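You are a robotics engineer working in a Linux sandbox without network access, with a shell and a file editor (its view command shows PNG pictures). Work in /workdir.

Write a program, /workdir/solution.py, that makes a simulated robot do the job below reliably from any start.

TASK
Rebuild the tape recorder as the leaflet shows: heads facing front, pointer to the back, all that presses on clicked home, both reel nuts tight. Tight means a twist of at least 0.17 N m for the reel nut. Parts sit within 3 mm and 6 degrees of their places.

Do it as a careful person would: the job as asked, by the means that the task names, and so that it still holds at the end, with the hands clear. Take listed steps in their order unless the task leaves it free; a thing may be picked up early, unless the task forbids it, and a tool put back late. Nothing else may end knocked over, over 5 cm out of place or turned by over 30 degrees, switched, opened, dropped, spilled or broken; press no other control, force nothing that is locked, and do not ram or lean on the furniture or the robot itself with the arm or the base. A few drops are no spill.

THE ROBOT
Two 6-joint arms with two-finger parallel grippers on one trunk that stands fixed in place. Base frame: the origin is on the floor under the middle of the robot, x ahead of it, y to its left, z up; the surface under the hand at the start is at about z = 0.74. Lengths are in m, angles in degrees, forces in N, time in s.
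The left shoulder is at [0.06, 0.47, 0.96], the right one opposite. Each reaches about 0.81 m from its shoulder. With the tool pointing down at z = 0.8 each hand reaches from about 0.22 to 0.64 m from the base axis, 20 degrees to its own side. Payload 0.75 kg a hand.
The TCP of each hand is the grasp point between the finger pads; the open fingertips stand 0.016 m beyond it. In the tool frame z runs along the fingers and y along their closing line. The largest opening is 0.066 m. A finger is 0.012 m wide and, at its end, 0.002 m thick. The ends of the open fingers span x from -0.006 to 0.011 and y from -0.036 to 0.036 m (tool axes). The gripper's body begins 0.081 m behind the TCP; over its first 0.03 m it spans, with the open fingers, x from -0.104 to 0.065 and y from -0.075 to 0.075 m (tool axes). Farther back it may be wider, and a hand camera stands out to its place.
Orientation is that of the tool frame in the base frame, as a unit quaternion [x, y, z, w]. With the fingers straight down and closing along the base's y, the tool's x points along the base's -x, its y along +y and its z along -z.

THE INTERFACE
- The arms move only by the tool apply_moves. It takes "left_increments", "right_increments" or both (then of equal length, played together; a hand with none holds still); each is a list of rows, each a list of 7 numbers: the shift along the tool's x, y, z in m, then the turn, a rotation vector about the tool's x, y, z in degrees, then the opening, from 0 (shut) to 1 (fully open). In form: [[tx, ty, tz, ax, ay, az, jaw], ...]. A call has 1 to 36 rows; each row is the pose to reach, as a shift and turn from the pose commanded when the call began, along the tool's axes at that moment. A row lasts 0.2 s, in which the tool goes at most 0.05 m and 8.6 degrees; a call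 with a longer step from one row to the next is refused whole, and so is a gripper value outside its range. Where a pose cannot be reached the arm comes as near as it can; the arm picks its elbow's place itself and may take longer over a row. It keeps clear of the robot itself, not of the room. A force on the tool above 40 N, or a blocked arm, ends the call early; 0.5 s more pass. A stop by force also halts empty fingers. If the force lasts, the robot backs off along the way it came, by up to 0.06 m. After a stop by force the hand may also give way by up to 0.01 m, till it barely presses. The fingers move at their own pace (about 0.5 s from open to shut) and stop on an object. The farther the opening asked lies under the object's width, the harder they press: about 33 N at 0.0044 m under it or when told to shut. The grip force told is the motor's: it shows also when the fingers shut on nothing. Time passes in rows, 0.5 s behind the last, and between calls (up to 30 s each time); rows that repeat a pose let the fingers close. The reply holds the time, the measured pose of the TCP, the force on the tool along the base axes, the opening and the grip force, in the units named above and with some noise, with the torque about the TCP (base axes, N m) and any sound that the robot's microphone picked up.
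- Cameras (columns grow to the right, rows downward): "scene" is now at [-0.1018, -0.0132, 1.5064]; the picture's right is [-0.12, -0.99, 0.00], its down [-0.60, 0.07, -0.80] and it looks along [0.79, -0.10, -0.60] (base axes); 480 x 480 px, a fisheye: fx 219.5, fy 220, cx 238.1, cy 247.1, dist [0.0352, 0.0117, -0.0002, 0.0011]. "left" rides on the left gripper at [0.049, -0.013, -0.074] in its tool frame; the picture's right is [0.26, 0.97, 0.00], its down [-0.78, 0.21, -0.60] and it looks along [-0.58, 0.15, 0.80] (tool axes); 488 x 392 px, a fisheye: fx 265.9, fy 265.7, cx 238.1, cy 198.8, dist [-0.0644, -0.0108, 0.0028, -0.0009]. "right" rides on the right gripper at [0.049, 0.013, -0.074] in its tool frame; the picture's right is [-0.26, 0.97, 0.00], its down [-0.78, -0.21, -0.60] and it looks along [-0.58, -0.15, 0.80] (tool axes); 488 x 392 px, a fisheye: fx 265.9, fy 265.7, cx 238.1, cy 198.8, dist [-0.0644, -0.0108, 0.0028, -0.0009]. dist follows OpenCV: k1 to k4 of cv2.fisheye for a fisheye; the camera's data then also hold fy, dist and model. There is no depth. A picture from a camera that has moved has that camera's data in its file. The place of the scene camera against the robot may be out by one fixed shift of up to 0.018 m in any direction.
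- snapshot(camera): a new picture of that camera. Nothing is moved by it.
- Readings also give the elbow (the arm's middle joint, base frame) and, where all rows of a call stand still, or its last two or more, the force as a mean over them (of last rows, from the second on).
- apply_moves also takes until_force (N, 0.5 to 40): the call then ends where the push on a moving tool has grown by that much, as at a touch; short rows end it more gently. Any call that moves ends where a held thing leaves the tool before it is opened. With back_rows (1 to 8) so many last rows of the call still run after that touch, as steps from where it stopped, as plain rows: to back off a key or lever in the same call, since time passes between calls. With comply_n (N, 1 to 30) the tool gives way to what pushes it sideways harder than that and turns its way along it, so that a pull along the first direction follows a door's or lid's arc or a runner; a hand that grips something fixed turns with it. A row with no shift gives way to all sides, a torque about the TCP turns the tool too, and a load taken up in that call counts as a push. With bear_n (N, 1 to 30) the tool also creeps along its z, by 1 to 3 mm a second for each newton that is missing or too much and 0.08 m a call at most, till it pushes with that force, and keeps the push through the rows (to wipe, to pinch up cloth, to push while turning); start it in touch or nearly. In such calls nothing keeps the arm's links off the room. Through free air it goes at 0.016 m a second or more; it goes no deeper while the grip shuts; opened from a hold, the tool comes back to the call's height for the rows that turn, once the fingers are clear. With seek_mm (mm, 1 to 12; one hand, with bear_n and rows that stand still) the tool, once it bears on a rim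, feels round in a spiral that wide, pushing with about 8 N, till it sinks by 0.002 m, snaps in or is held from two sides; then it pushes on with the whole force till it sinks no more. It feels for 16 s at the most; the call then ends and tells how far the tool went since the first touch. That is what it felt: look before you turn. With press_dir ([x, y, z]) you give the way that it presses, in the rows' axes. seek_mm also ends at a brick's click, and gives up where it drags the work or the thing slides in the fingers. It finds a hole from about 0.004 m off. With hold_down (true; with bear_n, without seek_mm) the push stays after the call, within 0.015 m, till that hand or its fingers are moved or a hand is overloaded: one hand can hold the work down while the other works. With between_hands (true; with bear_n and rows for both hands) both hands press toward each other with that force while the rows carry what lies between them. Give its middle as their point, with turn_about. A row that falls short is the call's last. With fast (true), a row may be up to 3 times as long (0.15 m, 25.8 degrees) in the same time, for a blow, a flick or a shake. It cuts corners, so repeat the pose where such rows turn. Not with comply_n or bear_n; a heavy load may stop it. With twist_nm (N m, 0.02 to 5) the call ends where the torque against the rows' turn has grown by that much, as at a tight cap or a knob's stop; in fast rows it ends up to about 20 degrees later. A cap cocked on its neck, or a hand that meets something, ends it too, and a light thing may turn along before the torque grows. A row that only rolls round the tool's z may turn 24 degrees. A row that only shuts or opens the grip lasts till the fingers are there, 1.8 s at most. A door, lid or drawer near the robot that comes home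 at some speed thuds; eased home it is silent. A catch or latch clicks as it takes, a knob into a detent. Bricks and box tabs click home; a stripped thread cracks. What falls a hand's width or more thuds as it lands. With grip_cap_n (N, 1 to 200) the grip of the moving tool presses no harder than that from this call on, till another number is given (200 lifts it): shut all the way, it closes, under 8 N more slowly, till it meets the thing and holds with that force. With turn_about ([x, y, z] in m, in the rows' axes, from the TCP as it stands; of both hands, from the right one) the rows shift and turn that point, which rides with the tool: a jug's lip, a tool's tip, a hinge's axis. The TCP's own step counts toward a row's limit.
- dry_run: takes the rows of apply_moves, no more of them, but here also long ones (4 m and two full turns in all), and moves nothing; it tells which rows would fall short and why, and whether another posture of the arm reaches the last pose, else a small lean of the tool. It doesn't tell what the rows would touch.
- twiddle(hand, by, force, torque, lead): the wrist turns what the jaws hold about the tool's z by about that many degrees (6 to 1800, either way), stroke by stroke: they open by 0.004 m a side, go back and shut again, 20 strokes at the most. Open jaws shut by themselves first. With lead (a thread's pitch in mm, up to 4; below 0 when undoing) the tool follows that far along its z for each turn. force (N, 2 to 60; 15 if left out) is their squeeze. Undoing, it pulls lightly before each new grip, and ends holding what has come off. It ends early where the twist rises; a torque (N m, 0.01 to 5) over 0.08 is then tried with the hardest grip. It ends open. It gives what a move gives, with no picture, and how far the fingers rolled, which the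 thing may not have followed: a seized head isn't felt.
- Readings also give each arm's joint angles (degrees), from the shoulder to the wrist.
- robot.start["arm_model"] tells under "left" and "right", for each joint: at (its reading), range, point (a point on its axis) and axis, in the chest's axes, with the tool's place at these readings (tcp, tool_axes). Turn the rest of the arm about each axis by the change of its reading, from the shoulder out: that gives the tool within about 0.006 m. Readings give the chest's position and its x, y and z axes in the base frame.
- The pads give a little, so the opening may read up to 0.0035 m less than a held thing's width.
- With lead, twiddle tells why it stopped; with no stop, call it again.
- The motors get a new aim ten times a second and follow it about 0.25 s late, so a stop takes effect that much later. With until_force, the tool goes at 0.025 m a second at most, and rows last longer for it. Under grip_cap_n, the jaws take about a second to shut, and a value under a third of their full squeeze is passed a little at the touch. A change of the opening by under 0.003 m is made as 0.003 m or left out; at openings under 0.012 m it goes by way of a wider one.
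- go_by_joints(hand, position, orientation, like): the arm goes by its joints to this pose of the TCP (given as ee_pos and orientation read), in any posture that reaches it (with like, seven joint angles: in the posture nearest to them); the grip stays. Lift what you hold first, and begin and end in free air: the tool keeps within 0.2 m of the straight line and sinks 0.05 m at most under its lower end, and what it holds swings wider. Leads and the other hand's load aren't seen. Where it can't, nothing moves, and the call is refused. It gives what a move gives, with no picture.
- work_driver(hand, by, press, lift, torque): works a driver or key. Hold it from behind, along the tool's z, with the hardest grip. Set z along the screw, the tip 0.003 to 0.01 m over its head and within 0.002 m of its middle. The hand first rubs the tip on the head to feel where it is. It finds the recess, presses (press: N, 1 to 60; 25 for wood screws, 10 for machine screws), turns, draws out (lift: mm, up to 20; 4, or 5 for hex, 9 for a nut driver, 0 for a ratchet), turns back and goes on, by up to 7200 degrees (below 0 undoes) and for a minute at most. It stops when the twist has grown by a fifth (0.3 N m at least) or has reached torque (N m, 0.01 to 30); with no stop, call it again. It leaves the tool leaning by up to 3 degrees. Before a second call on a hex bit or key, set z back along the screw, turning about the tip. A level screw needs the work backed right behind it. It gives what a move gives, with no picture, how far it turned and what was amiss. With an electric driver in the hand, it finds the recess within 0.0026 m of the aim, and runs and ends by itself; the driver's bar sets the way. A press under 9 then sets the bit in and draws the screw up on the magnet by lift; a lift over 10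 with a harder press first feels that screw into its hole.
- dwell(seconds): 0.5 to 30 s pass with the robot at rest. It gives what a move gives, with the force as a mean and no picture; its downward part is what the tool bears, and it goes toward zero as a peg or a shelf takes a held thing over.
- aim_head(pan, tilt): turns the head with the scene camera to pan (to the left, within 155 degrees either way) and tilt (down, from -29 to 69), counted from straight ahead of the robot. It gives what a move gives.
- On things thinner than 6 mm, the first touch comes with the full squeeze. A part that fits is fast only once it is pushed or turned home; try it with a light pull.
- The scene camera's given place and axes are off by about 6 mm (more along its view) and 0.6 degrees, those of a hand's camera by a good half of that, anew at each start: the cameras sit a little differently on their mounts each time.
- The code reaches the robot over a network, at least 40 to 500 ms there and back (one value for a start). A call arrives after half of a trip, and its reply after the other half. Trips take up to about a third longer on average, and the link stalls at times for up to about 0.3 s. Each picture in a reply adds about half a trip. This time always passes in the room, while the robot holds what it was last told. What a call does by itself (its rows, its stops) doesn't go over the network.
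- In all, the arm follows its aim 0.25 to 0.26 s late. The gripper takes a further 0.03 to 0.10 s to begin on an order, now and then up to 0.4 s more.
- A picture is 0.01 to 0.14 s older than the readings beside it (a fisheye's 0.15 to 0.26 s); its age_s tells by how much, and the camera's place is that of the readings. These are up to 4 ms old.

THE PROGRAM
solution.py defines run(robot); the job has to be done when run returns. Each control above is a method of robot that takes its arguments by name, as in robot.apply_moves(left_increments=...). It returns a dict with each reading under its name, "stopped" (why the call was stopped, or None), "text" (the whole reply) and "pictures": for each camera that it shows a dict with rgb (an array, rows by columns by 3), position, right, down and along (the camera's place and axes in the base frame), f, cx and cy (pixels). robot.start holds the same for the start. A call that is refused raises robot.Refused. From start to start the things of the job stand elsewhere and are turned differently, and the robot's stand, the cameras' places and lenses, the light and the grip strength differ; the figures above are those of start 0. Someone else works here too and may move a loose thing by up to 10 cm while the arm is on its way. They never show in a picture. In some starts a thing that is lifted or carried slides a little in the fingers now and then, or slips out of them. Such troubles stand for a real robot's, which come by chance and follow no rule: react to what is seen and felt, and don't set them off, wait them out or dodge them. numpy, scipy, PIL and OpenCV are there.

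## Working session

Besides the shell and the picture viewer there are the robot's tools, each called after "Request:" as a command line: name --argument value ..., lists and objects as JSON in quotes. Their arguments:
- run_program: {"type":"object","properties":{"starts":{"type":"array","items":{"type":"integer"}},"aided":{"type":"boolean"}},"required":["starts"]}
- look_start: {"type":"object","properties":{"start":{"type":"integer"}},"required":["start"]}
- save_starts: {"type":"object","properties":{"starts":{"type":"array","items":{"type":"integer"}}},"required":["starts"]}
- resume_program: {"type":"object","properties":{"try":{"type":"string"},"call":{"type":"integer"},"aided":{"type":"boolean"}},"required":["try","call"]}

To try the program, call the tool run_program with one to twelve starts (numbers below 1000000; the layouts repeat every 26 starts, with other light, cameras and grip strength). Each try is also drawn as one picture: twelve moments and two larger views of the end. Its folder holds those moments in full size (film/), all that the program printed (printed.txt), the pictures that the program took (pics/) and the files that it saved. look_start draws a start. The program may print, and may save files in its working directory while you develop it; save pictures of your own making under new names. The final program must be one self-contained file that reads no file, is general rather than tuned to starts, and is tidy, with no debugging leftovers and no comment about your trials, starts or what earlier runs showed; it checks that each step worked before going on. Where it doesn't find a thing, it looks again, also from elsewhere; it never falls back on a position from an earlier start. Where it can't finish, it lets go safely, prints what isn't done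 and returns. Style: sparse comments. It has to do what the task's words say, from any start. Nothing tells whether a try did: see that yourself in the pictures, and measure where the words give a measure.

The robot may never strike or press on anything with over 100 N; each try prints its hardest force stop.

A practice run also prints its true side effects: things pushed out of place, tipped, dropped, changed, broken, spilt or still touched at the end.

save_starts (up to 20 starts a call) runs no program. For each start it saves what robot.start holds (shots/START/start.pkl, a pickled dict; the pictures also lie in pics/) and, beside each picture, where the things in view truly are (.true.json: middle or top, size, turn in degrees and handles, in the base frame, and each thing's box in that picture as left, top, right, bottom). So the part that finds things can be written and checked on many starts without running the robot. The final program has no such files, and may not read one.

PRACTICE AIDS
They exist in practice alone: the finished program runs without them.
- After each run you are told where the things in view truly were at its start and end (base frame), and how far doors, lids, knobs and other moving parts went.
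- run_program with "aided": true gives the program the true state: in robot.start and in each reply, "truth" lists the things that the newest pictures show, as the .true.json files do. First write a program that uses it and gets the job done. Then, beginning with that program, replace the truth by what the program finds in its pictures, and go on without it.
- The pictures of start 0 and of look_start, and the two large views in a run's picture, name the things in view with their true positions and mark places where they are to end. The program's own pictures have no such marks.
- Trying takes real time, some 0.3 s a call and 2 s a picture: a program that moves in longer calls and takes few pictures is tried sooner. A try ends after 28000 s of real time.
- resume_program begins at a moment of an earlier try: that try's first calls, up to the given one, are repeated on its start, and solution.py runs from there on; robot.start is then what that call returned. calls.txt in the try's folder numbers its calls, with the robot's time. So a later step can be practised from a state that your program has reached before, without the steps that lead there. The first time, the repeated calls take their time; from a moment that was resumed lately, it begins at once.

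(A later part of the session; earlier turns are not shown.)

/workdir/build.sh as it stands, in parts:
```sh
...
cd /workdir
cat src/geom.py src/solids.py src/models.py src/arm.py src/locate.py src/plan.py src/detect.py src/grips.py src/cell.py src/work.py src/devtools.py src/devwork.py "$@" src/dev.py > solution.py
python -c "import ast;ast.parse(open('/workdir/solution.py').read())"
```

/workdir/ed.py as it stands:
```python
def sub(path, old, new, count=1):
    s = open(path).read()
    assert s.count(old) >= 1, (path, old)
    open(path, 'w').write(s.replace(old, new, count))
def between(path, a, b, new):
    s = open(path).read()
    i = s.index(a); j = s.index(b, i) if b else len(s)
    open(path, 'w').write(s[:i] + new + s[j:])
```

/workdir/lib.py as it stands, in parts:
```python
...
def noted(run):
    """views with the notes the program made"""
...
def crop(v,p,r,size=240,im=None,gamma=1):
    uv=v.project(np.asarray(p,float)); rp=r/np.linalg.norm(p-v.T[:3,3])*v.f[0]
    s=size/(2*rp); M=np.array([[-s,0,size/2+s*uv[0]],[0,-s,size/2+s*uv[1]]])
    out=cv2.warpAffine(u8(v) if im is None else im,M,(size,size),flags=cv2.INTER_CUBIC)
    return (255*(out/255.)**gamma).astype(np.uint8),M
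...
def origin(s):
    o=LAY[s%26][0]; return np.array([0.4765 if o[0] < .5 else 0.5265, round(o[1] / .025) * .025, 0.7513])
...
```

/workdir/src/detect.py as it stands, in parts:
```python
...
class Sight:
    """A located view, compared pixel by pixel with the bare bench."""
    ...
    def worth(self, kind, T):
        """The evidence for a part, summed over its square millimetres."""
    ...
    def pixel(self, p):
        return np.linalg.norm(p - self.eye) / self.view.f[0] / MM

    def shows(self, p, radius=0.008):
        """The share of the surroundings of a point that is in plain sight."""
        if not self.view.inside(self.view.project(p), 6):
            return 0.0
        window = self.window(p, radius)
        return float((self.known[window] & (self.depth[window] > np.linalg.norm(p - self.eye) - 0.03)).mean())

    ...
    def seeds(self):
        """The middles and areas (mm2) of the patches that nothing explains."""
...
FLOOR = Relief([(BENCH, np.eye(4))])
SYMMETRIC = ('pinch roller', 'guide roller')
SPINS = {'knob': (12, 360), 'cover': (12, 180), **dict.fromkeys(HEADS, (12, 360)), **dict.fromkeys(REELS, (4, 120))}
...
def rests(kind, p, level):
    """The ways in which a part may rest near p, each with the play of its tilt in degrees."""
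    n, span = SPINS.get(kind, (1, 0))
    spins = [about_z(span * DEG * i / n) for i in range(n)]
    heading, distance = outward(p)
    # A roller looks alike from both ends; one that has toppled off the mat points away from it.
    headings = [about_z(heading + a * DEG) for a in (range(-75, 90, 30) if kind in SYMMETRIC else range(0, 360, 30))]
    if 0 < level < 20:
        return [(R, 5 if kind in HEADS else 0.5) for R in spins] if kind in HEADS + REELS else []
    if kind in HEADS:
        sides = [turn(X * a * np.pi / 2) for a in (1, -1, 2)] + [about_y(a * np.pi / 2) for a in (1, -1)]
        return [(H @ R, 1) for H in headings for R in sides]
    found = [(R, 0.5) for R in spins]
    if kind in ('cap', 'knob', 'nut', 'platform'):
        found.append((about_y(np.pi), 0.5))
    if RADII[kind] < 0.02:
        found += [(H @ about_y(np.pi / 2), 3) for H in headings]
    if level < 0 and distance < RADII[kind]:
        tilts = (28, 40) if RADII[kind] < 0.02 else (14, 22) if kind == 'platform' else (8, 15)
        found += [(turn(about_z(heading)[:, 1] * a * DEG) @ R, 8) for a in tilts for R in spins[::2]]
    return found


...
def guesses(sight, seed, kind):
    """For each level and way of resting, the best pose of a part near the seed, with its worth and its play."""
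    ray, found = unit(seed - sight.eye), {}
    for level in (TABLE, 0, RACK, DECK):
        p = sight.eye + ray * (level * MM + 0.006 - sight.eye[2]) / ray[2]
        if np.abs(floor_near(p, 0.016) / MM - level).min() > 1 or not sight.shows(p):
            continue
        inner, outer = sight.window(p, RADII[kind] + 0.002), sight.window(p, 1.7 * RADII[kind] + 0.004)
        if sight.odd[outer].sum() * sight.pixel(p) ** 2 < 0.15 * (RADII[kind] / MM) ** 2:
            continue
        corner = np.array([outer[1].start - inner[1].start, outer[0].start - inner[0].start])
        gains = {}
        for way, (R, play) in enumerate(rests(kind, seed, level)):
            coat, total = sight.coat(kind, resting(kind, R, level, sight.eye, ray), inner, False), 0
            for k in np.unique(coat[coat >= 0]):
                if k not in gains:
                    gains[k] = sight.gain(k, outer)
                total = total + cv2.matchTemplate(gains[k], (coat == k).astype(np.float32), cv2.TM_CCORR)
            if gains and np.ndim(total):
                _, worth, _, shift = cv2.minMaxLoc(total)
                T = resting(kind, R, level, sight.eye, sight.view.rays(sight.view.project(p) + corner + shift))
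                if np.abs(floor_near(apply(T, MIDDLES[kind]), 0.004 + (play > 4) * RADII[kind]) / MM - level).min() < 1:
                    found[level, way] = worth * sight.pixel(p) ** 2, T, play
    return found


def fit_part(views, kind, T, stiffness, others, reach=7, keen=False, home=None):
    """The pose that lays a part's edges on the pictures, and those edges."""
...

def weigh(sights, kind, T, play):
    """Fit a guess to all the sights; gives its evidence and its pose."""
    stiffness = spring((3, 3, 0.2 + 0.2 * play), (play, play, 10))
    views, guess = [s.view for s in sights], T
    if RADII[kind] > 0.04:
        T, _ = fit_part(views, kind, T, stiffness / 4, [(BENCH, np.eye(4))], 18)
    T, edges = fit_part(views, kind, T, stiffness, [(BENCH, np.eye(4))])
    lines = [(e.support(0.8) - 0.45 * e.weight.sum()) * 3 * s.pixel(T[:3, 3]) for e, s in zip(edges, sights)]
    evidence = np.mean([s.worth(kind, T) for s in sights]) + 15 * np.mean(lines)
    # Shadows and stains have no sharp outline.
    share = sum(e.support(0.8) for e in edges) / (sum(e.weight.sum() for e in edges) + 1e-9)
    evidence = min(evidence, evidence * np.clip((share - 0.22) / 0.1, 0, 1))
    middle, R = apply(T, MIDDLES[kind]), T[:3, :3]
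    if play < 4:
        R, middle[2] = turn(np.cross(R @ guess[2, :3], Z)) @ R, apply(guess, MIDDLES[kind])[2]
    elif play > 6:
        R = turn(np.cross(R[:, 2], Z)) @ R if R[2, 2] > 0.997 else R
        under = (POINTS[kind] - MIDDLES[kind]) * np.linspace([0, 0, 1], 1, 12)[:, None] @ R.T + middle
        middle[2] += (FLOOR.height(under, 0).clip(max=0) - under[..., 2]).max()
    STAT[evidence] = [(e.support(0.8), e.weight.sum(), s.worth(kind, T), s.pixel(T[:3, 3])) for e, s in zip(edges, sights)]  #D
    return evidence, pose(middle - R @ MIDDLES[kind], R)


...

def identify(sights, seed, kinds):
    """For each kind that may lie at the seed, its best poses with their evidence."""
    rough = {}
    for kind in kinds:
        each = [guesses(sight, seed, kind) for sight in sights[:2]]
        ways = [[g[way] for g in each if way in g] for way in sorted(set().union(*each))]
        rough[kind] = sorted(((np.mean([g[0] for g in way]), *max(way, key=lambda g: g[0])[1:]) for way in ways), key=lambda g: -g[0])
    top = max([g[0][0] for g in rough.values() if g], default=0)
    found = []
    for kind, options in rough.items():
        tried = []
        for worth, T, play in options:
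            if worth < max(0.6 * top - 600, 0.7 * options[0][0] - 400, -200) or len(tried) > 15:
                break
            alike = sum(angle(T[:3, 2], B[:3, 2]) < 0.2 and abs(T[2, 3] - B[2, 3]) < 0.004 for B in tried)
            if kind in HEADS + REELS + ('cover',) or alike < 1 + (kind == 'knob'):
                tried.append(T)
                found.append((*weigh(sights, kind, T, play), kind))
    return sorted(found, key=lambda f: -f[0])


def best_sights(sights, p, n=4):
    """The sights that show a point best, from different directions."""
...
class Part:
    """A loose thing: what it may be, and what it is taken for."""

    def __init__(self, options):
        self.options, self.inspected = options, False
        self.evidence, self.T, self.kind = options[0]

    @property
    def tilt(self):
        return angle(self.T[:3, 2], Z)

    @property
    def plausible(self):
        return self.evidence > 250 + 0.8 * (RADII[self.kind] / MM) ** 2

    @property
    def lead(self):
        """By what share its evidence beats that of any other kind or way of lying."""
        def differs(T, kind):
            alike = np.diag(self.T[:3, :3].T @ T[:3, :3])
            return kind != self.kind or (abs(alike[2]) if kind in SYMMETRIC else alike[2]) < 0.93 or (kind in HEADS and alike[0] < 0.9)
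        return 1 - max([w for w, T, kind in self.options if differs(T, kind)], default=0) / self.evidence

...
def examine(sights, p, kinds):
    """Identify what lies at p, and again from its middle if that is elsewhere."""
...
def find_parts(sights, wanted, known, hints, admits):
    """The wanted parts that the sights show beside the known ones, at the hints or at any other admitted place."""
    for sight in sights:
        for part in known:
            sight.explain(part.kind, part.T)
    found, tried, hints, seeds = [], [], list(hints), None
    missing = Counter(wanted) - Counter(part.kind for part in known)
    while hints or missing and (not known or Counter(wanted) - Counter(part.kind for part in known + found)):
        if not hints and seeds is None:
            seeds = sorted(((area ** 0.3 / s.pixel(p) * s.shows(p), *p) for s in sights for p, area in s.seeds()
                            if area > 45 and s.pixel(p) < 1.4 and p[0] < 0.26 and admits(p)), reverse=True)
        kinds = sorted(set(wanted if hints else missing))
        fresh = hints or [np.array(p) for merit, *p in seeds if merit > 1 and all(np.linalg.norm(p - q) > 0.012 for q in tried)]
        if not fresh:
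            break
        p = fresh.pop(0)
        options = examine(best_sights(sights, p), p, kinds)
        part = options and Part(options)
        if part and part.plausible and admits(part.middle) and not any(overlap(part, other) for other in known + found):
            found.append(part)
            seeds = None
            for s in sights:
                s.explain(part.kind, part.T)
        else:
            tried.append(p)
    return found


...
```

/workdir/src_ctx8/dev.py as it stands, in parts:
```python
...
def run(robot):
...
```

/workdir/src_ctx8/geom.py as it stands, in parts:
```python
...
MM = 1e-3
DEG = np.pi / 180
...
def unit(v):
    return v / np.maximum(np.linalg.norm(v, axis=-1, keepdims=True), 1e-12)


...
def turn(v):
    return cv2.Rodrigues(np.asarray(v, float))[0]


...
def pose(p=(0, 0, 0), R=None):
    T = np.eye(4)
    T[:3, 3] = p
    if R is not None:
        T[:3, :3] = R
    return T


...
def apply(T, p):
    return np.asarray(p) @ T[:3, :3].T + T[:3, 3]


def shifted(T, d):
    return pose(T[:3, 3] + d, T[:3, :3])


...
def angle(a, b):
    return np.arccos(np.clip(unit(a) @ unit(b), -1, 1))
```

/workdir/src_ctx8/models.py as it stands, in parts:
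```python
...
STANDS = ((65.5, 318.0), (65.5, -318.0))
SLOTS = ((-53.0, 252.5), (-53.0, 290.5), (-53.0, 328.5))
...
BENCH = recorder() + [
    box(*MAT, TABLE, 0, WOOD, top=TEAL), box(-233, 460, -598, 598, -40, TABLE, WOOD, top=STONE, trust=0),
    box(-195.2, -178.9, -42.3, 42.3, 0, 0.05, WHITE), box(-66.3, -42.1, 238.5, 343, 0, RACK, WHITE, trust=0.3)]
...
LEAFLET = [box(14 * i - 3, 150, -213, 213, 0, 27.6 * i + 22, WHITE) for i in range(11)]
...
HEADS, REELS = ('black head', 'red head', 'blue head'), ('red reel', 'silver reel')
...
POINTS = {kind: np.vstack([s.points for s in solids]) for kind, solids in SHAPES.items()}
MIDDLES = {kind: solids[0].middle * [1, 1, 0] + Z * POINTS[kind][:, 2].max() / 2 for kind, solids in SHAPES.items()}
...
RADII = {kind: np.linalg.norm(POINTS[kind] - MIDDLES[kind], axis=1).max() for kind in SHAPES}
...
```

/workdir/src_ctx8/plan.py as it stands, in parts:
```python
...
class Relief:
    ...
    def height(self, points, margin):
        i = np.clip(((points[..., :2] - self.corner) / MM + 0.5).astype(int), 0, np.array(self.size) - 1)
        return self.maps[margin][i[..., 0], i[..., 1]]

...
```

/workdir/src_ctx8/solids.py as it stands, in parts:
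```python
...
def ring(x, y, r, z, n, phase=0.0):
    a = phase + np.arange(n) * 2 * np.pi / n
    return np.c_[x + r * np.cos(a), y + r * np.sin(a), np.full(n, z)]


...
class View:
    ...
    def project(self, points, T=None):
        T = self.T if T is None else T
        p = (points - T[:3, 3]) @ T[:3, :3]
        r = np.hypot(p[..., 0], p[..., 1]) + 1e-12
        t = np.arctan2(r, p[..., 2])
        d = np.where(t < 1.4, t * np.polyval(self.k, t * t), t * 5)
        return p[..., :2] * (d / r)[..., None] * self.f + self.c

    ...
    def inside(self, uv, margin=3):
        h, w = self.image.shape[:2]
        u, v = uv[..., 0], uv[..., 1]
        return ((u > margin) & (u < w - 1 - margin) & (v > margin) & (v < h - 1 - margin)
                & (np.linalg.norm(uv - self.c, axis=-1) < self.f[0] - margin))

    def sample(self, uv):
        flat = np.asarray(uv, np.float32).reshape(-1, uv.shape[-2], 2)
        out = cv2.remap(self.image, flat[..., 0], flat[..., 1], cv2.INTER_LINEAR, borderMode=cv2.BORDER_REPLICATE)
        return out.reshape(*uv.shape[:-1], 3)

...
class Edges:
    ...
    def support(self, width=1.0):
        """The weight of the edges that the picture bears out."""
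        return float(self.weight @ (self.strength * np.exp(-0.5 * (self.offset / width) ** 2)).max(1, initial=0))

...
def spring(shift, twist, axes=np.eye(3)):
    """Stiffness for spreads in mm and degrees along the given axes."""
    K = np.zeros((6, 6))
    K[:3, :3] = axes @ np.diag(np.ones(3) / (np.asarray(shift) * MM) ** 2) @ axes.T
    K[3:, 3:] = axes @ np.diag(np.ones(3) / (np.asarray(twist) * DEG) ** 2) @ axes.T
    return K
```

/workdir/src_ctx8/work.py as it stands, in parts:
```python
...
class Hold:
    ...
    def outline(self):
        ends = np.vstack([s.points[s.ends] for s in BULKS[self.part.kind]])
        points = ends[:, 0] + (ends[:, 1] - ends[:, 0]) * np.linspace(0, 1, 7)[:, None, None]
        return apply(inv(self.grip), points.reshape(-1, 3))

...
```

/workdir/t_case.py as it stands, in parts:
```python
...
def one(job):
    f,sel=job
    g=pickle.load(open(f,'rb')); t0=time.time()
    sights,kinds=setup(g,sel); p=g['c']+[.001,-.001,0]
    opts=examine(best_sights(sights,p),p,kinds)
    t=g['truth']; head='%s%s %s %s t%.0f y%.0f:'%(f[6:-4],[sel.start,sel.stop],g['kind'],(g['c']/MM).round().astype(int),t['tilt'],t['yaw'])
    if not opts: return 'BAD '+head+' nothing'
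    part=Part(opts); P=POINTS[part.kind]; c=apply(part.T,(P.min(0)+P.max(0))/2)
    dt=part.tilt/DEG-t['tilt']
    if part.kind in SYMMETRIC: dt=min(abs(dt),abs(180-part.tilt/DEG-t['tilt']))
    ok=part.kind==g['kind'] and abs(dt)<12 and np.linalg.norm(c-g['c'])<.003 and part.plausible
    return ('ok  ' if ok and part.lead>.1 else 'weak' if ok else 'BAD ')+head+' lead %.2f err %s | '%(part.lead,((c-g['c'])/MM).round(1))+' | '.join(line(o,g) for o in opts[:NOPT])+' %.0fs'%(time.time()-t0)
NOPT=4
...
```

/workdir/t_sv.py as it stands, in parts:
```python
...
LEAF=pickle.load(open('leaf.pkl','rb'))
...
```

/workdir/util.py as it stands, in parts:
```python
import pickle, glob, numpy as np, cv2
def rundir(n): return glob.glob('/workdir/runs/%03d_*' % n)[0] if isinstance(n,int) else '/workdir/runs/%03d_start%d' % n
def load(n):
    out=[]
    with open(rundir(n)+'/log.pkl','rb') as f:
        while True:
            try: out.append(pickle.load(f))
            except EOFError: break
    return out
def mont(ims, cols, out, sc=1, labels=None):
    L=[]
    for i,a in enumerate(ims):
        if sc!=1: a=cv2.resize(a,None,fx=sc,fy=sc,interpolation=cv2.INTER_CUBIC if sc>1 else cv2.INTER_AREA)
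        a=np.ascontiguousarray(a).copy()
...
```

```bash
cd /workdir && cat > /tmp/e.py <<'E'
from ed import *
P='src/detect.py'
between(P,'def weigh(sights, kind, T, play):','def identify(','''def wrong_end(sight, T):
    """Whether the sight shows a cap's hole at its closed end, or none at its open end."""
    below = (sight.eye - T[:3, 3]) @ T[:3, 2] < 0
    end = shifted(T, 0 if below else 2 * MIDDLES['cap'][2] * T[:3, 2])
    if abs(unit(sight.eye - end[:3, 3]) @ T[:3, 2]) < 0.55 or sight.pixel(end[:3, 3]) > 0.9 or sight.shows(end[:3, 3], 0.004) < 0.9:
        return False
    rings = apply(end, np.stack([ring(0, 0, r, 0, 12) for r in (0.8, 2, 4.3, 5.2)]) * MM)
    light = np.log(sight.view.sample(sight.view.project(rings)).mean(-1) + 10)
    return below != (np.median(light[2:].max(0) - light[:2].min(0)) > 0.08)


def weigh(sights, kind, T, play):
    """Fit a guess to all the sights; gives its evidence and its pose."""
    stiffness = spring((3, 3, 0.2 + 0.2 * play), (play, play, 10))
    views, guess, bench = [s.view for s in sights], T, [(BENCH, np.eye(4))]
    if RADII[kind] > 0.04:
        T, _ = fit_part(views, kind, T, stiffness / 4, bench, 18)
    T, edges = fit_part(views, kind, fit_part(views, kind, T, stiffness, bench)[0], stiffness, bench, 4, True, T)
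    lines = [(e.support(0.8) - 0.3 * e.weight.sum()) * 3 * s.pixel(T[:3, 3]) for e, s in zip(edges, sights)]
    evidence = np.mean([s.worth(kind, T) for s in sights]) + 35 * np.mean(lines)
    # Shadows and stains have no sharp outline.
    share = sum(e.support(0.8) for e in edges) / (sum(e.weight.sum() for e in edges) + 1e-9)
    credit = np.clip((share - 0.22) / 0.1, 0, 1) * 0.8 ** (kind == 'cap' and sum(wrong_end(s, T) for s in sights))
    middle, R = apply(T, MIDDLES[kind]), T[:3, :3]
    skin = (POINTS[kind] - MIDDLES[kind]) * np.linspace([0, 0, 1], 1, 12)[:, None]
    if play < 4:
        rise = middle[2] - apply(guess, MIDDLES[kind])[2]
        R, middle[2] = turn(np.cross(R @ guess[2, :3], Z)) @ R, middle[2] - rise
        core = 0.7 * skin @ R.T + middle
        credit *= 0.7 ** (int(abs(rise) > 0.004) + int((FLOOR.height(core, 0).clip(max=0) > core[..., 2] + 0.002).any()))
    elif play > 6:
        under = skin @ R.T + middle
        middle[2] += (FLOOR.height(under, 0).clip(max=0) - under[..., 2]).max()
        credit *= 0.9 if angle(R[:, 2], Z) > 0.5 * angle(guess[:3, 2], Z) else 0.7
    evidence = min(evidence, evidence * credit)
    STAT[evidence] = [(e.support(0.8), e.weight.sum(), s.worth(kind, T), s.pixel(T[:3, 3])) for e, s in zip(edges, sights)]  #D
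    return evidence, pose(middle - R @ MIDDLES[kind], R)


STAT = {}  #D


''')
sub(P,'0.004 + (play > 4) * RADII[kind]','0.006 + (play > 4) * RADII[kind]')
E
python /tmp/e.py; time OMP_NUM_THREADS=1 timeout 570 python t_case.py hard > /tmp/h1.txt; cut -c1-4 /tmp/h1.txt | sort | uniq -c; grep -v ^ok /tmp/h1.txt | cut -c1-230; cat rsv.sh; ls t_*.py
```

```text
      3 BAD 
     75 ok  
     18 weak
weak14_106_267[0, 2] cap [-208   -3   -4] t86 y81: lead 0.01 err [-0.9  0.3  0.1] | cap 1655 t90 z-4 h-2 | cap 1652 t90 z-4 h-3 | cap 1634 t90 z-4 h177 | cap 1616 t90 z-4 h177 1s
weak14_106_330[0, 2] cap [-208   -3   -4] t86 y81: lead 0.06 err [-0.7  0.1  0.1] | cap 1737 t90 z-4 h175 | cap 1709 t90 z-4 h173 | cap 1696 t90 z-4 h176 | cap 1631 t90 z-4 h-6 2s
weak14_106_330[2, 4] cap [-208   -3   -4] t86 y81: lead 0.01 err [-0.6  0.3  0.1] | cap 1539 t90 z-4 h-7 | cap 1528 t90 z-4 h-6 | cap 1525 t90 z-4 h174 | cap 1521 t90 z-4 h176 3s
weak14_115_230[0, 2] pinch roller [ 168 -215   -4] t0 y-43: lead 0.06 err [-0.8  0.4 -0.4] | pinch roller 3904 t0 z-5 h-3 | knob 3670 t180 z-3 h177 | nut 3056 t0 z-5 h2 | nut 2238 t180 z-5 h-178 2s
weak14_115_449[0, 2] cap [-157 -138    7] t90 y0: lead 0.00 err [-0.5 -0.6  0.7] | cap 1791 t90 z7 h-91 | cap 1789 t90 z7 h91 | cap 1784 t90 z7 h92 | cap 1780 t90 z7 h89 1s
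weak14_115_449[2, 4] cap [-157 -138    7] t90 y0: lead 0.08 err [-1.3 -0.8  0.7] | cap 1953 t90 z7 h87 | cap 1932 t90 z7 h89 | cap 1916 t90 z7 h91 | cap 1797 t90 z7 h-93 1s
weak14_115_563[0, 2] cap [-117  321    7] t86 y-30: lead 0.01 err [-0.3  0.4  0.7] | cap 1930 t90 z7 h-118 | cap 1915 t90 z7 h59 | cap 1896 t90 z7 h60 | cap 1896 t90 z7 h-119 1s
weak14_115_563[2, 4] cap [-117  321    7] t86 y-30: lead 0.05 err [-0.5  0.8  0.7] | cap 1483 t90 z7 h-124 | cap 1472 t90 z7 h-123 | cap 1454 t90 z7 h-122 | cap 1410 t90 z7 h56 1s
BAD 14_117_254[0, 2] guide roller [-217  -70   -1] t90 y-89: lead 0.00 err [-1.6 -0.2 -2.9] | cap 916 t90 z-4 h8 | cap 915 t90 z-4 h-174 | cap 887 t90 z-4 h-171 | guide roller 853 t90 z-2 h-180 2s
weak14_117_254[2, 4] guide roller [-217  -70   -1] t90 y-89: lead 0.09 err [-0.6  0.5 -0.5] | guide roller 1008 t90 z-2 h-178 | guide roller 999 t90 z-2 h-179 | nut 916 t90 z1 h-179 | cap 897 t90 z-4 h-174 2s
BAD 14_133_490[0, 2] platform [ 159 -205    2] t15 y179: lead 1.00 err [ 0.8  1.7 -7.1] | platform 14349 t0 z-5 h3 | platform 14332 t0 z-5 h3 | platform 13903 t14 z2 h3 | platform 13887 t14 z2 h2 2s
weak14_142_393[0, 2] cap [-119 -329    7] t86 y-1: lead 0.04 err [-0.7 -0.9  0.7] | cap 1642 t90 z7 h90 | cap 1630 t90 z7 h87 | cap 1582 t90 z7 h-94 | cap 1545 t90 z7 h-92 1s
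weak14_142_393[2, 4] cap [-119 -329    7] t86 y-1: lead 0.09 err [-0.4 -0.5  0.7] | cap 1678 t90 z7 h-92 | cap 1673 t90 z7 h-95 | cap 1664 t90 z7 h-89 | cap 1533 t90 z7 h90 1s
weak14_142_504[0, 2] cap [ -98 -298    7] t86 y-180: lead 0.03 err [-1.3 -0.4  0.7] | cap 1839 t90 z7 h84 | cap 1782 t90 z7 h-89 | cap 1714 t90 z7 h-86 | cap 1665 t90 z7 h-97 1s
weak14_142_504[2, 4] cap [ -98 -298    7] t86 y-180: lead 0.09 err [-1.8 -0.4  0.7] | cap 1787 t90 z7 h88 | cap 1736 t90 z7 h90 | cap 1689 t90 z7 h87 | cap 1630 t90 z7 h-92 1s
weak14_142_504[4, 6] cap [ -98 -298    7] t86 y-180: lead 0.04 err [-1.2 -0.6  0.7] | cap 1615 t90 z7 h89 | cap 1587 t90 z7 h90 | cap 1576 t90 z7 h89 | cap 1549 t90 z7 h-90 1s
weak14_144_115[0, 2] blue head [-38 350   8] t90 y-140: lead 0.01 err [-0.3 -0.4  0. ] | blue head 2535 t90 z8 h118 | blue head 2535 t90 z8 h118 | blue head 2517 t90 z8 h118 | blue head 2504 t3 z7 h26 6s
weak14_144_135[0, 2] blue head [-163   98    8] t90 y-48: lead 0.07 err [-0.3  0.8  0. ] | blue head 2968 t90 z8 h-151 | blue head 2936 t90 z8 h-152 | blue head 2935 t90 z8 h-152 | blue head 2772 t90 z9 h-151 6s
weak14_144_135[2, 4] blue head [-163   98    8] t90 y-48: lead 0.04 err [-0.6  0.1 -0. ] | blue head 2599 t90 z8 h-150 | blue head 2598 t90 z8 h-150 | blue head 2500 t90 z8 h-150 | blue head 2499 t90 z8 h-150 6s
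BAD 14_144_220[0, 2] pinch roller [ 167 -285   -4] t0 y15: lead 0.03 err [-1.8 -0.5  1.4] | knob 3154 t180 z-3 h-178 | pinch roller 3072 t0 z-5 h3 | nut 2997 t0 z-5 h3 | knob 2026 t0 z-3 h-164 2s
weak14_144_220[2, 4] pinch roller [ 167 -285   -4] t0 y15: lead 0.02 err [-2.  -0.6 -0.4] | pinch roller 3466 t0 z-5 h10 | knob 3404 t180 z-3 h177 | nut 2722 t0 z-5 h-3 | nut 1834 t90 z1 h-150 3s
export OMP_NUM_THREADS=1 OPENBLAS_NUM_THREADS=1; rm -f v/a0.png v/a11.png; (python t_sv.py 0 1 2 3 6 8 > /tmp/o1 2>&1 &  python t_sv.py 11 12 13 14 17 19 > /tmp/o2 2>&1; wait); cat /tmp/o1 /tmp/o2
python -c "
from util import *
L=[cv2.imread(f)[...,::-1] for f in ('v/a0.png','v/a11.png') if glob.glob(f)]
cv2.imwrite('v/a.png',np.vstack(L)[...,::-1])"
t_body.py
t_bs.py
t_cam.py
t_case.py
t_far.py
t_feat.py
t_feat2.py
t_id.py
t_kn.py
t_kp.py
t_kp2.py
t_lay.py
t_leaf.py
t_loc.py
t_loc2.py
t_near.py
t_p2.py
t_paint.py
t_plan.py
t_show.py
t_st.py
t_st2.py
t_sv.py
t_tr.py
t_tr2.py
t_v.py
real	2m25.094s
user	4m46.684s
sys	0m0.363s
```

```bash
cd /workdir && cat > /tmp/e.py <<'E'
from ed import *
P='src/detect.py'
between(P,'''    middle, R = apply(T, MIDDLES[kind]), T[:3, :3]
    skin''','''    STAT[evidence]''','''    middle, R = apply(T, MIDDLES[kind]), T[:3, :3]
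    skin = (POINTS[kind] - MIDDLES[kind]) * np.linspace([0, 0, 1], 1, 12)[:, None]
    rise, tipped = middle[2] - apply(guess, MIDDLES[kind])[2], angle(R @ guess[2, :3], Z)
    if play > 6:
        under = skin @ R.T + middle
        middle[2] += (FLOOR.height(under, 0).clip(max=0) - under[..., 2]).max()
        evidence, flaws = evidence - 200, [angle(R[:, 2], Z) < 0.5 * angle(guess[:3, 2], Z)]
    else:
        if play < 4:
            R, middle[2] = turn(np.cross(R @ guess[2, :3], Z)) @ R, middle[2] - rise
        core = (1 - 0.003 / RADII[kind]) * skin @ R.T + middle
        flaws = [abs(rise) > 0.004, tipped > (4 + 2 * play) * DEG, (FLOOR.height(core, 0).clip(max=0) > core[..., 2] + 0.003).any()]
    evidence = min(evidence, evidence * credit * 0.75 ** sum(flaws))
''')
between(P,'''        """By what share its evidence beats''','''        def differs''','''        """By how much its evidence beats that of any other kind or way of lying."""
''')
sub(P,'return 1 - max([w for w, T, kind in self.options if differs(T, kind)], default=0) / self.evidence','return self.evidence - max([w for w, T, kind in self.options if differs(T, kind)], default=0)')
sub('t_case.py','part.lead>.1','part.lead>200'); sub('t_case.py','lead %.2f','lead %.0f'); sub('src/devwork.py','lead %.2f','lead %.0f')
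E
python /tmp/e.py; time OMP_NUM_THREADS=1 timeout 578 python t_case.py all > /tmp/h1.txt; cut -c1-4 /tmp/h1.txt | sort | uniq -c; grep -v ^ok /tmp/h1.txt | grep -v "^weak.*cap \[" | cut -c1-230; cat t_sv.py
```

```text
      2 BAD 
    239 ok  
     17 weak
BAD 14_117_254[0, 2] guide roller [-217  -70   -1] t90 y-89: lead 2 err [-1.6 -0.2 -2.9] | cap 916 t90 z-4 h8 | cap 915 t90 z-4 h-174 | cap 887 t90 z-4 h-171 | guide roller 853 t90 z-2 h-180 2s
weak14_117_254[2, 4] guide roller [-217  -70   -1] t90 y-89: lead 92 err [-0.6  0.5 -0.5] | guide roller 1008 t90 z-2 h-178 | guide roller 999 t90 z-2 h-179 | nut 916 t90 z1 h-179 | cap 897 t90 z-4 h-174 2s
weak14_121_234[2, 4] guide roller [-208 -279   -1] t90 y90: lead 177 err [ 1.4 -1.2 -0.5] | guide roller 601 t90 z-2 h-179 | guide roller 502 t90 z-2 h-172 | cap 424 t90 z-4 h-175 | cap 324 t90 z-4 h2 3s
weak14_144_135[0, 2] blue head [-163   98    8] t90 y-48: lead 196 err [-0.3  0.8  0. ] | blue head 2968 t90 z8 h-151 | blue head 2936 t90 z8 h-152 | blue head 2935 t90 z8 h-152 | blue head 2772 t90 z9 h-151 6s
weak14_144_135[2, 4] blue head [-163   98    8] t90 y-48: lead 98 err [-0.6  0.1 -0. ] | blue head 2599 t90 z8 h-150 | blue head 2598 t90 z8 h-150 | blue head 2500 t90 z8 h-150 | blue head 2499 t90 z8 h-150 7s
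BAD 14_144_220[0, 2] pinch roller [ 167 -285   -4] t0 y15: lead 83 err [-1.8 -0.5  1.4] | knob 3154 t180 z-3 h-178 | pinch roller 3072 t0 z-5 h3 | nut 2997 t0 z-5 h3 | knob 2026 t0 z-3 h-164 2s
weak14_144_220[2, 4] pinch roller [ 167 -285   -4] t0 y15: lead 63 err [-2.  -0.6 -0.4] | pinch roller 3466 t0 z-5 h10 | knob 3404 t180 z-3 h177 | nut 2722 t0 z-5 h-3 | nut 1834 t90 z1 h-150 3s
from t_id import *
import time
LEAF=pickle.load(open('leaf.pkl','rb'))
WANT=list(HEADS)+['cover','pinch roller','knob']+list(REELS)+['guide roller','platform','nut']*2+['cap']*3
ims=[];lab=[]
for s in map(int,sys.argv[1:]):
    A=noted((9,s))[:16]; V=[v for v in A if v.info['support']>.5]; O=origin(s)
    tr=[]
    for v in A:
        for t in v.truth:
            if t['name'] in NAME and not any(u['name']==t['name'] and np.linalg.norm(np.array(u['centre'])-t['centre'])<.01 for u in tr): tr.append(t)
    t0=time.time(); S=[Sight(v,[(LEAFLET,LEAF[s])]) for v in V]; t1=time.time()
    P=find_parts(S,WANT,[],[np.array([*p,16])*MM for p in STANDS+SLOTS],lambda p:True); C=sort_out(P,WANT)
    print('start',s,'truth',len(tr),'found',len(P),'kept',len(C),'%.0f+%.0fs'%(t1-t0,time.time()-t1))
    used=set()
    for p in P:
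        loc=apply(p.T,(POINTS[p.kind].min(0)+POINTS[p.kind].max(0))/2)
        i=min(range(len(tr)),key=lambda i:np.linalg.norm(np.array(tr[i]['centre'])-O-loc)); t=tr[i]; e=(loc-np.array(t['centre'])+O)/MM
        tilt=angle(p.T[:3,2],Z)/DEG; ok=NAME[t['name']]==p.kind and abs(tilt-t['tilt'])<10 and np.abs(e).max()<3.5
        if t['tilt']<10 and p.kind in SPINS:
            span=SPINS[p.kind][1]; dy=(turn_vector(p.T[:3,:3])[2]/DEG-t['yaw']-(210 if p.kind=='red reel' else 90)+span/2)%span-span/2; ok&=abs(dy)<8
        else: dy=0
        if np.abs(e).max()<12: used.add(i)
        if not ok or p not in C:
            print('   ','kept' if p in C else 'DROP',p.kind,'t%d'%tilt,(loc/MM).round(),'is',NAME[t['name']],t['tilt'],e.round(1),'dy %d'%dy,[(k[:5],int(w)) for w,_,k in p.options[:3]])
            for b in best_sights(S,p.middle,2): ims.append(outline(b.view,p.kind,p.T,p.middle,max(.024,RADII[p.kind]*1.3))); lab.append('%d %s'%(s,p.kind))
    for i,t in enumerate(tr):
        if i not in used:
            p=np.array(t['centre'])-O; print('    MISSED',t['name'],(p/MM).round(),t['tilt'],[round(b.shows(p),1) for b in best_sights(S,p)])
            for b in best_sights(S,p,2): ims.append(crop(b.view,p,.03,128)[0]); lab.append('%d miss'%s)
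if ims: mont(ims,12,'v/a%s.png'%sys.argv[1],1,lab)
real	5m25.477s
user	10m40.659s
sys	0m1.224s
```

```bash
cd /workdir && cat > /tmp/e.py <<'E'
from ed import *
sub('t_sv.py',"A=noted((9,s))[:16];","N=noted((9 if s<26 else 14,s)); A=N[:16]; LEAF[s]=LEAF[s] if s<26 else N[20].info['leaflet']; del N;")
sub('t_sv.py',"print('start',s,'truth'","print('start',s,'minev',int(min(p.evidence for p in P)),'truth'")
E
python /tmp/e.py; cat > rsv.sh <<'E'
export OMP_NUM_THREADS=1 OPENBLAS_NUM_THREADS=1; rm -f v/a[0-9]*.png
(python -u t_sv.py $1 > /tmp/o1 2>&1 &  python -u t_sv.py $2 > /tmp/o2 2>&1; wait); cat /tmp/o1 /tmp/o2
python -c "
from util import *
L=[cv2.imread(f) for f in glob.glob('v/a[0-9]*.png')]
if L: cv2.imwrite('v/a.png',np.vstack(L))"
E
time timeout 579 bash rsv.sh "104 131 106 133 110 138" "115 142 117 144 121 149" | cut -c1-200
```

```text
real	9m39.011s
user	0m0.012s
sys	0m0.000s
```

```bash
sleep 45; cat /tmp/o1 /tmp/o2 | cut -c1-200; pgrep -f t_sv.py
```

```text
start 104 minev 2206 truth 17 found 17 kept 17 3+130s
start 131 minev 1211 truth 17 found 17 kept 17 3+128s
start 106 minev 1727 truth 17 found 17 kept 17 3+104s
start 133 minev 1316 truth 17 found 17 kept 17 3+108s
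start 115 minev 1403 truth 17 found 17 kept 17 3+108s
start 142 minev 863 truth 17 found 17 kept 17 3+112s
    kept platform t0 [-56. 415.  -5.] is platform 12 [ 0.5 -1.1 -6.1] dy 0 [('platf', 10923)]
start 117 minev 391 truth 17 found 17 kept 16 3+115s
    DROP cap t89 [-67. -78.  75.] is guide roller 0 [ -5.9 137.4  68.7] dy 0 [('cap', 391), ('cap', 373), ('cap', 314)]
    MISSED guide roller [-217.  -70.   -1.] 90 [1.0, 1.0]
start 144 minev 919 truth 17 found 17 kept 17 3+122s
```

```bash
cd /workdir && cat > /tmp/a.py <<'E'
from t_id import *
import time
WANT=list(HEADS)+['cover','pinch roller','knob']+list(REELS)+['guide roller','platform','nut']*2+['cap']*3
ims=[]
for s,p in ((117,(-217,-70,-1)),(121,(-208,-279,-1)),(142,(-56,416,1))):
    N=noted((14,s)); V=[v for v in N[:16] if v.info['support']>.5]; L=N[20].info['leaflet']; del N
    S=[Sight(v,[(LEAFLET,L)]) for v in V]; p=np.array(p)*MM
    print([( (q/MM).round(),round(a),round(x.pixel(q),2)) for x in S for q,a in x.seeds() if np.linalg.norm(q-p)<.03])
    B=best_sights(S,p); t0=time.time()
    print([(k,int(w),round(angle(T[:3,2],Z)/DEG),(apply(T,MIDDLES[k])/MM).round()) for w,T,k in examine(B,p,sorted(set(WANT)))[:6]],time.time()-t0)
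    for b in B: ims+=[crop(b.view,p,.035,170)[0],crop(b.view,p,.035,170,np.stack([b.odd*255,b.known*120,np.clip((b.bare+9)*25,0,255)],-1).astype(np.uint8))[0]]
    while len(ims)%8: ims.append(ims[-1]*0)
mont(ims,8,'v/a.png')
E
OMP_NUM_THREADS=1 python /tmp/a.py | sed 's/array//g; s/np.float64//g' | cut -c1-600
```

```text
[(([-215.,  -70.,   -6.]), 308, (0.87)), (([-215.,  -70.,   -6.]), 280, (0.87)), (([-216.,  -71.,   -6.]), 289, (1.4)), (([-215.,  -65.,   -6.]), 194, (1.82)), (([-214.,  -71.,   -6.]), 131, (1.5))]
[('cap', 1182, 90, ([-216.,  -71.,   -4.])), ('cap', 1137, 90, ([-217.,  -71.,   -4.])), ('guide roller', 1047, 90, ([-216.,  -70.,   -2.])), ('guide roller', 1000, 0, ([-215.,  -69.,   -5.])), ('cap', 961, 90, ([-217.,  -70.,   -4.])), ('cap', 944, 90, ([-217.,  -71.,   -4.]))] 4.106466770172119
[(([-206., -277.,   -6.]), 202, (0.93)), (([-210., -278.,   -6.]), 319, (1.11)), (([-212., -279.,   -6.]), 269, (1.1))]
[('guide roller', 761, 90, ([-209., -280.,   -2.])), ('guide roller', 760, 90, ([-209., -280.,   -2.])), ('guide roller', 278, 90, ([-208., -281.,   -2.])), ('cap', 176, 90, ([-210., -281.,   -4.])), ('guide roller', 160, 90, ([-209., -281.,   -2.])), ('black head', 140, 90, ([-208., -280.,   -4.]))] 7.549684524536133
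[(([-53., 417.,  -6.]), 1569, (1.4)), (([-53., 416.,  -6.]), 2202, (1.2)), (([-55., 415.,  -6.]), 1945, (1.14)), (([-56., 416.,  -6.]), 2052, (0.89)), (([-54., 415.,  -6.]), 2044, (0.97)), (([-42., 415.,  -6.]), 845, (1.12)), (([-55., 416.,  -6.]), 2327, (1.01)), (([-54., 406.,  -6.]), 1416, (1.93))]
[('platform', 12461, 11, ([-56., 415.,   1.])), ('platform', 10930, 0, ([-56., 415.,  -5.])), ('platform', 10912, 0, ([-56., 415.,  -5.]))] 5.043079376220703
```

View /workdir/v/a.png

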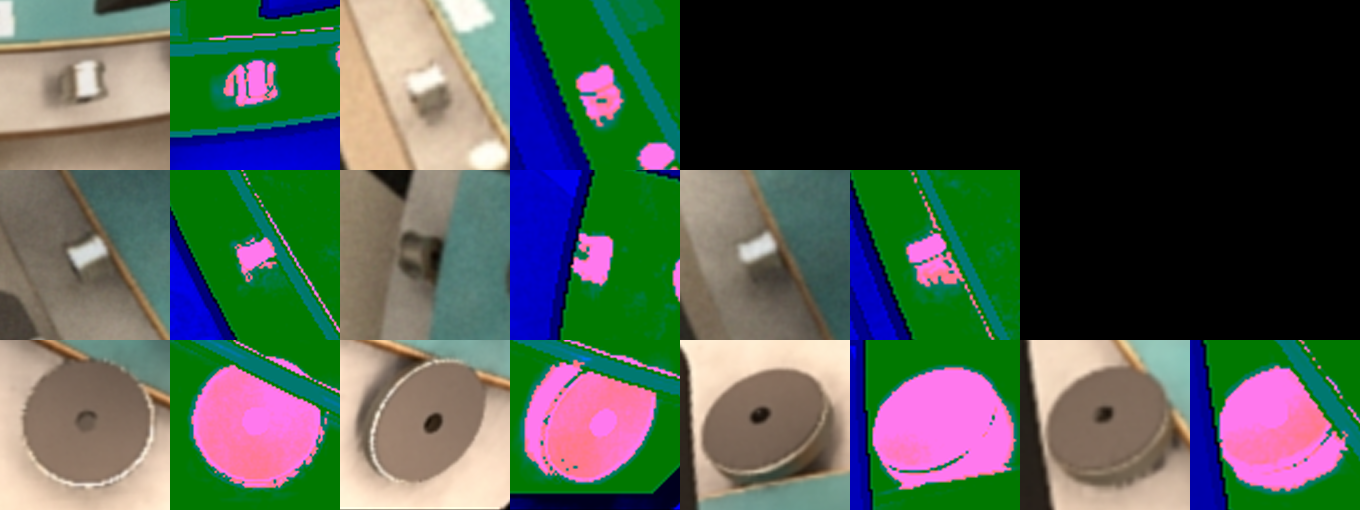

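```bash
cd /workdir && python - <<'E'
from ed import *
sub('src/detect.py','if level < 0 and distance < RADII[kind]:','if level < 0 and distance < RADII[kind] + 0.005:')
sub('src/detect.py','self.evidence > 250 + 0.8','self.evidence > 350 + 0.8')
E
cat > /tmp/a.py <<'E'
from t_id import *
import time,lib,cProfile,pstats
WANT=list(HEADS)+['cover','pinch roller','knob']+list(REELS)+['guide roller','platform','nut']*2+['cap']*3
s=117
N=noted((14,s)); V=[v for v in N[:16] if v.info['support']>.5]; L=N[20].info['leaflet']; del N
S=[Sight(v,[(LEAFLET,L)]) for v in V]
ex=lib.examine
def examine(sights,p,kinds):
    t0=time.time(); o=ex(sights,p,kinds); print((p/MM).round(),len(sights),[(k,int(w),(apply(T,MIDDLES[k])/MM).round()) for w,T,k in o[:1]],'%.1f'%(time.time()-t0)); return o
lib.examine=examine
cProfile.run('P=find_parts(S,WANT,[],[np.array([*p,16])*MM for p in STANDS+SLOTS],lambda p:True)','/tmp/prof')
pstats.Stats('/tmp/prof').sort_stats('cumtime').print_stats(18)
E
OMP_NUM_THREADS=1 python /tmp/a.py | sed 's/array//g; s/np.float64//g' | cut -c1-150
```

```text
[ 66. 318.  16.] 4 [('red reel', 24224, ([ 65., 318.,  15.]))] 5.1
[  66. -318.   16.] 4 [('silver reel', 21620, ([  66., -318.,   15.]))] 5.7
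[-53. 252.  16.] 4 [('red head', 1903, ([-86., 252.,   8.]))] 13.0
[-53. 290.  16.] 4 [('guide roller', -94, ([-57., 288.,  10.]))] 3.5
[-53. 328.  16.] 4 [('cover', 29349, ([-158.,  346.,    8.]))] 6.7
[  48. -186.    6.] 3 [('platform', 14326, ([  58., -200.,    6.]))] 3.7
[-172.   57.    6.] 4 [('platform', 12346, ([-170.,   58.,    6.]))] 2.1
[  30. -159.    6.] 4 [('nut', -203, ([  40., -139.,   12.]))] 5.1
[-15. 158.   6.] 4 [] 2.2
[-170.  183.    6.] 3 [('knob', 4369, ([-169.,  183.,    9.]))] 4.3
[-132. -298.    6.] 4 [('nut', 4021, ([-130., -297.,    7.]))] 5.2
[ -62. -214.    6.] 4 [('guide roller', 2680, ([ -61., -215.,    7.]))] 6.2
[ 168. -204.   -6.] 3 [('pinch roller', 5035, ([ 168., -204.,   -5.]))] 3.9
[-143. -218.    6.] 4 [('nut', 4518, ([-143., -220.,    7.]))] 4.6
[-53. 329.  16.] 4 [('blue head', 1445, ([-54., 328.,  21.]))] 5.0
[-215.  -70.   -6.] 2 [('cover', 3507, ([-253.,  -82.,    3.]))] 4.9
[ -72. -352.    6.] 4 [('cap', 2014, ([ -72., -352.,    5.]))] 4.9
[-136.  111.    6.] 3 [('cap', 2002, ([-136.,  111.,    5.]))] 3.9
[-208. -121.   -6.] 4 [('cap', 1536, ([-207., -124.,   -7.]))] 7.0
[ -27. -136.   74.] 4 [('cap', -405, ([ -27., -138.,   75.]))] 2.6
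[  -6. -155.    6.] 4 [] 1.9
[-34. 279.   6.] 4 [('black head', 2153, ([-53., 290.,  20.]))] 6.1
[-70. -67.  74.] 4 [('cap', 391, ([-67., -78.,  75.]))] 4.8
[-76.  11.  74.] 4 [('cap', -227, ([-61., -11.,  75.]))] 1.4
[-209.  344.   -6.] 2 [('nut', 245, ([-208.,  352.,    1.]))] 11.3
[-68.  21.  74.] 4 [('cap', -351, ([-60.,  15.,  75.]))] 1.5
Sat Dec 26 18:40:30 2026    /tmp/prof

         51744946 function calls (51743720 primitive calls) in 127.156 seconds

   Ordered by: cumulative time
   List reduced from 329 to 18 due to restriction <18>

   ncalls  tottime  percall  cumtime  percall filename:lineno(function)
        1    0.000    0.000  127.158  127.158 {built-in method builtins.exec}
        1    0.000    0.000  127.158  127.158 <string>:1(<module>)
        1    0.002    0.002  127.158  127.158 <string>:389(find_parts)
       26    0.001    0.000  126.669    4.872 /tmp/a.py:8(examine)
       26    0.005    0.000  126.662    4.872 <string>:379(examine)
       35    0.032    0.001  126.633    3.618 <string>:301(identify)
      840    0.799    0.001   68.295    0.081 <string>:191(guesses)
     1229    0.109    0.000   58.079    0.047 <string>:269(weigh)
     2484    0.281    0.000   50.307    0.020 <string>:217(fit_part)
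   105216   41.074    0.000   41.074    0.000 {matchTemplate}
    21125    4.161    0.000   40.531    0.002 <string>:128(__init__)
50065/49293   19.003    0.000   36.513    0.001 <string>:54(cast)
    27921    0.120    0.000   23.117    0.001 <string>:89(coat)
  1577786   16.961    0.000   16.961    0.000 {method 'reduce' of 'numpy.ufunc' objects}
    28168    0.199    0.000   15.739    0.001 <string>:17(coats)
    69617    4.649    0.000    8.918    0.000 <string>:102(rays)
    28168    0.143    0.000    7.453    0.000 <string>:85(rays)
     8286    0.293    0.000    7.128    0.001 <string>:100(worth)
```

```bash
cd /workdir && python - <<'E'
from ed import *
P='src/detect.py'
between(P,'''    @property
    def plausible(self):''','''    @property
    def lead''','')
between(P,'''    @property
    def placed(self):''','''    @property
    def level''','')
sub(P,'part and part.plausible and','part and part.evidence > PLAUSIBLE and')
sub(P,"SYMMETRIC = (","""PLAUSIBLE = 450
# A large shape finds more to agree with by chance.
HANDICAPS = {kind: 0.8 * max((r / MM) ** 2 - 200, 0) for kind, r in RADII.items()}
SYMMETRIC = (""")
sub(P,"found[level, way] = worth * sight.pixel(p) ** 2, T, play","found[level, way] = worth * sight.pixel(p) ** 2 - HANDICAPS[kind], T, play")
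sub(P,"+ 35 * np.mean(lines)","+ 35 * np.mean(lines) - HANDICAPS[kind]")
sub(P,"0.7 * options[0][0] - 400, -200)","0.7 * options[0][0] - 400, -400)")
sub('t_case.py','and part.plausible','and part.evidence>PLAUSIBLE')
E
cat > t_knob.py <<'E'
from lib import *
# views of standing or held knobs with their true yaw
out=[];ims=[];lab=[]
for s in (104,131,106,133,110,138,115,142,117,144,121,149):
    O=origin(s)
    for v in noted((14,s)):
        ts=[t for t in v.truth or [] if 'knob' in t['name']]
        if not ts or not v.info['support']: continue
        t=ts[0]; c=np.array(t['centre'])-O; d=np.linalg.norm(c-v.T[:3,3])
        held=v.info['held'] and v.info['held'][0]=='knob'
        if t['tilt']<6 and d<.175 and v.inside(v.project(c),30) and angle(c-v.T[:3,3],v.T[:3,2])<35*DEG and (held or not v.info['held']):
            out.append((s,v.n,held,c,t['yaw'],t['tilt'],v))
pickle.dump([(a[:6],vars(a[6])) for a in out if 0],open('/tmp/x','wb'))
print(len(out),sum(bool(a[2]) for a in out))
import dill
E
sed -i '/dill/d;/tmp.x/d' t_knob.py; cat >> t_knob.py <<'E'
K=[dict(s=s,n=n,held=bool(h),c=c,yaw=y,tilt=t,view={k:x for k,x in vars(v).items() if k in('image','f','c','k','T')},info=v.info) for s,n,h,c,y,t,v in out]
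pickle.dump(K,open('knobs.pkl','wb'))
sel=[a for a in out if a[2]][::2][:12]+[a for a in out if not a[2] and a[3][2]<.05][::3][:12]
for s,n,h,c,y,t,v in sel:
    ims.append(crop(v,c,.019,230,gamma=.7)[0]); lab.append('%d:%d %s'%(s,n,'H' if h else ''))
mont(ims,6,'v/a.png',labels=lab)
E
OMP_NUM_THREADS=1 python t_knob.py
```

```text
80 27
```

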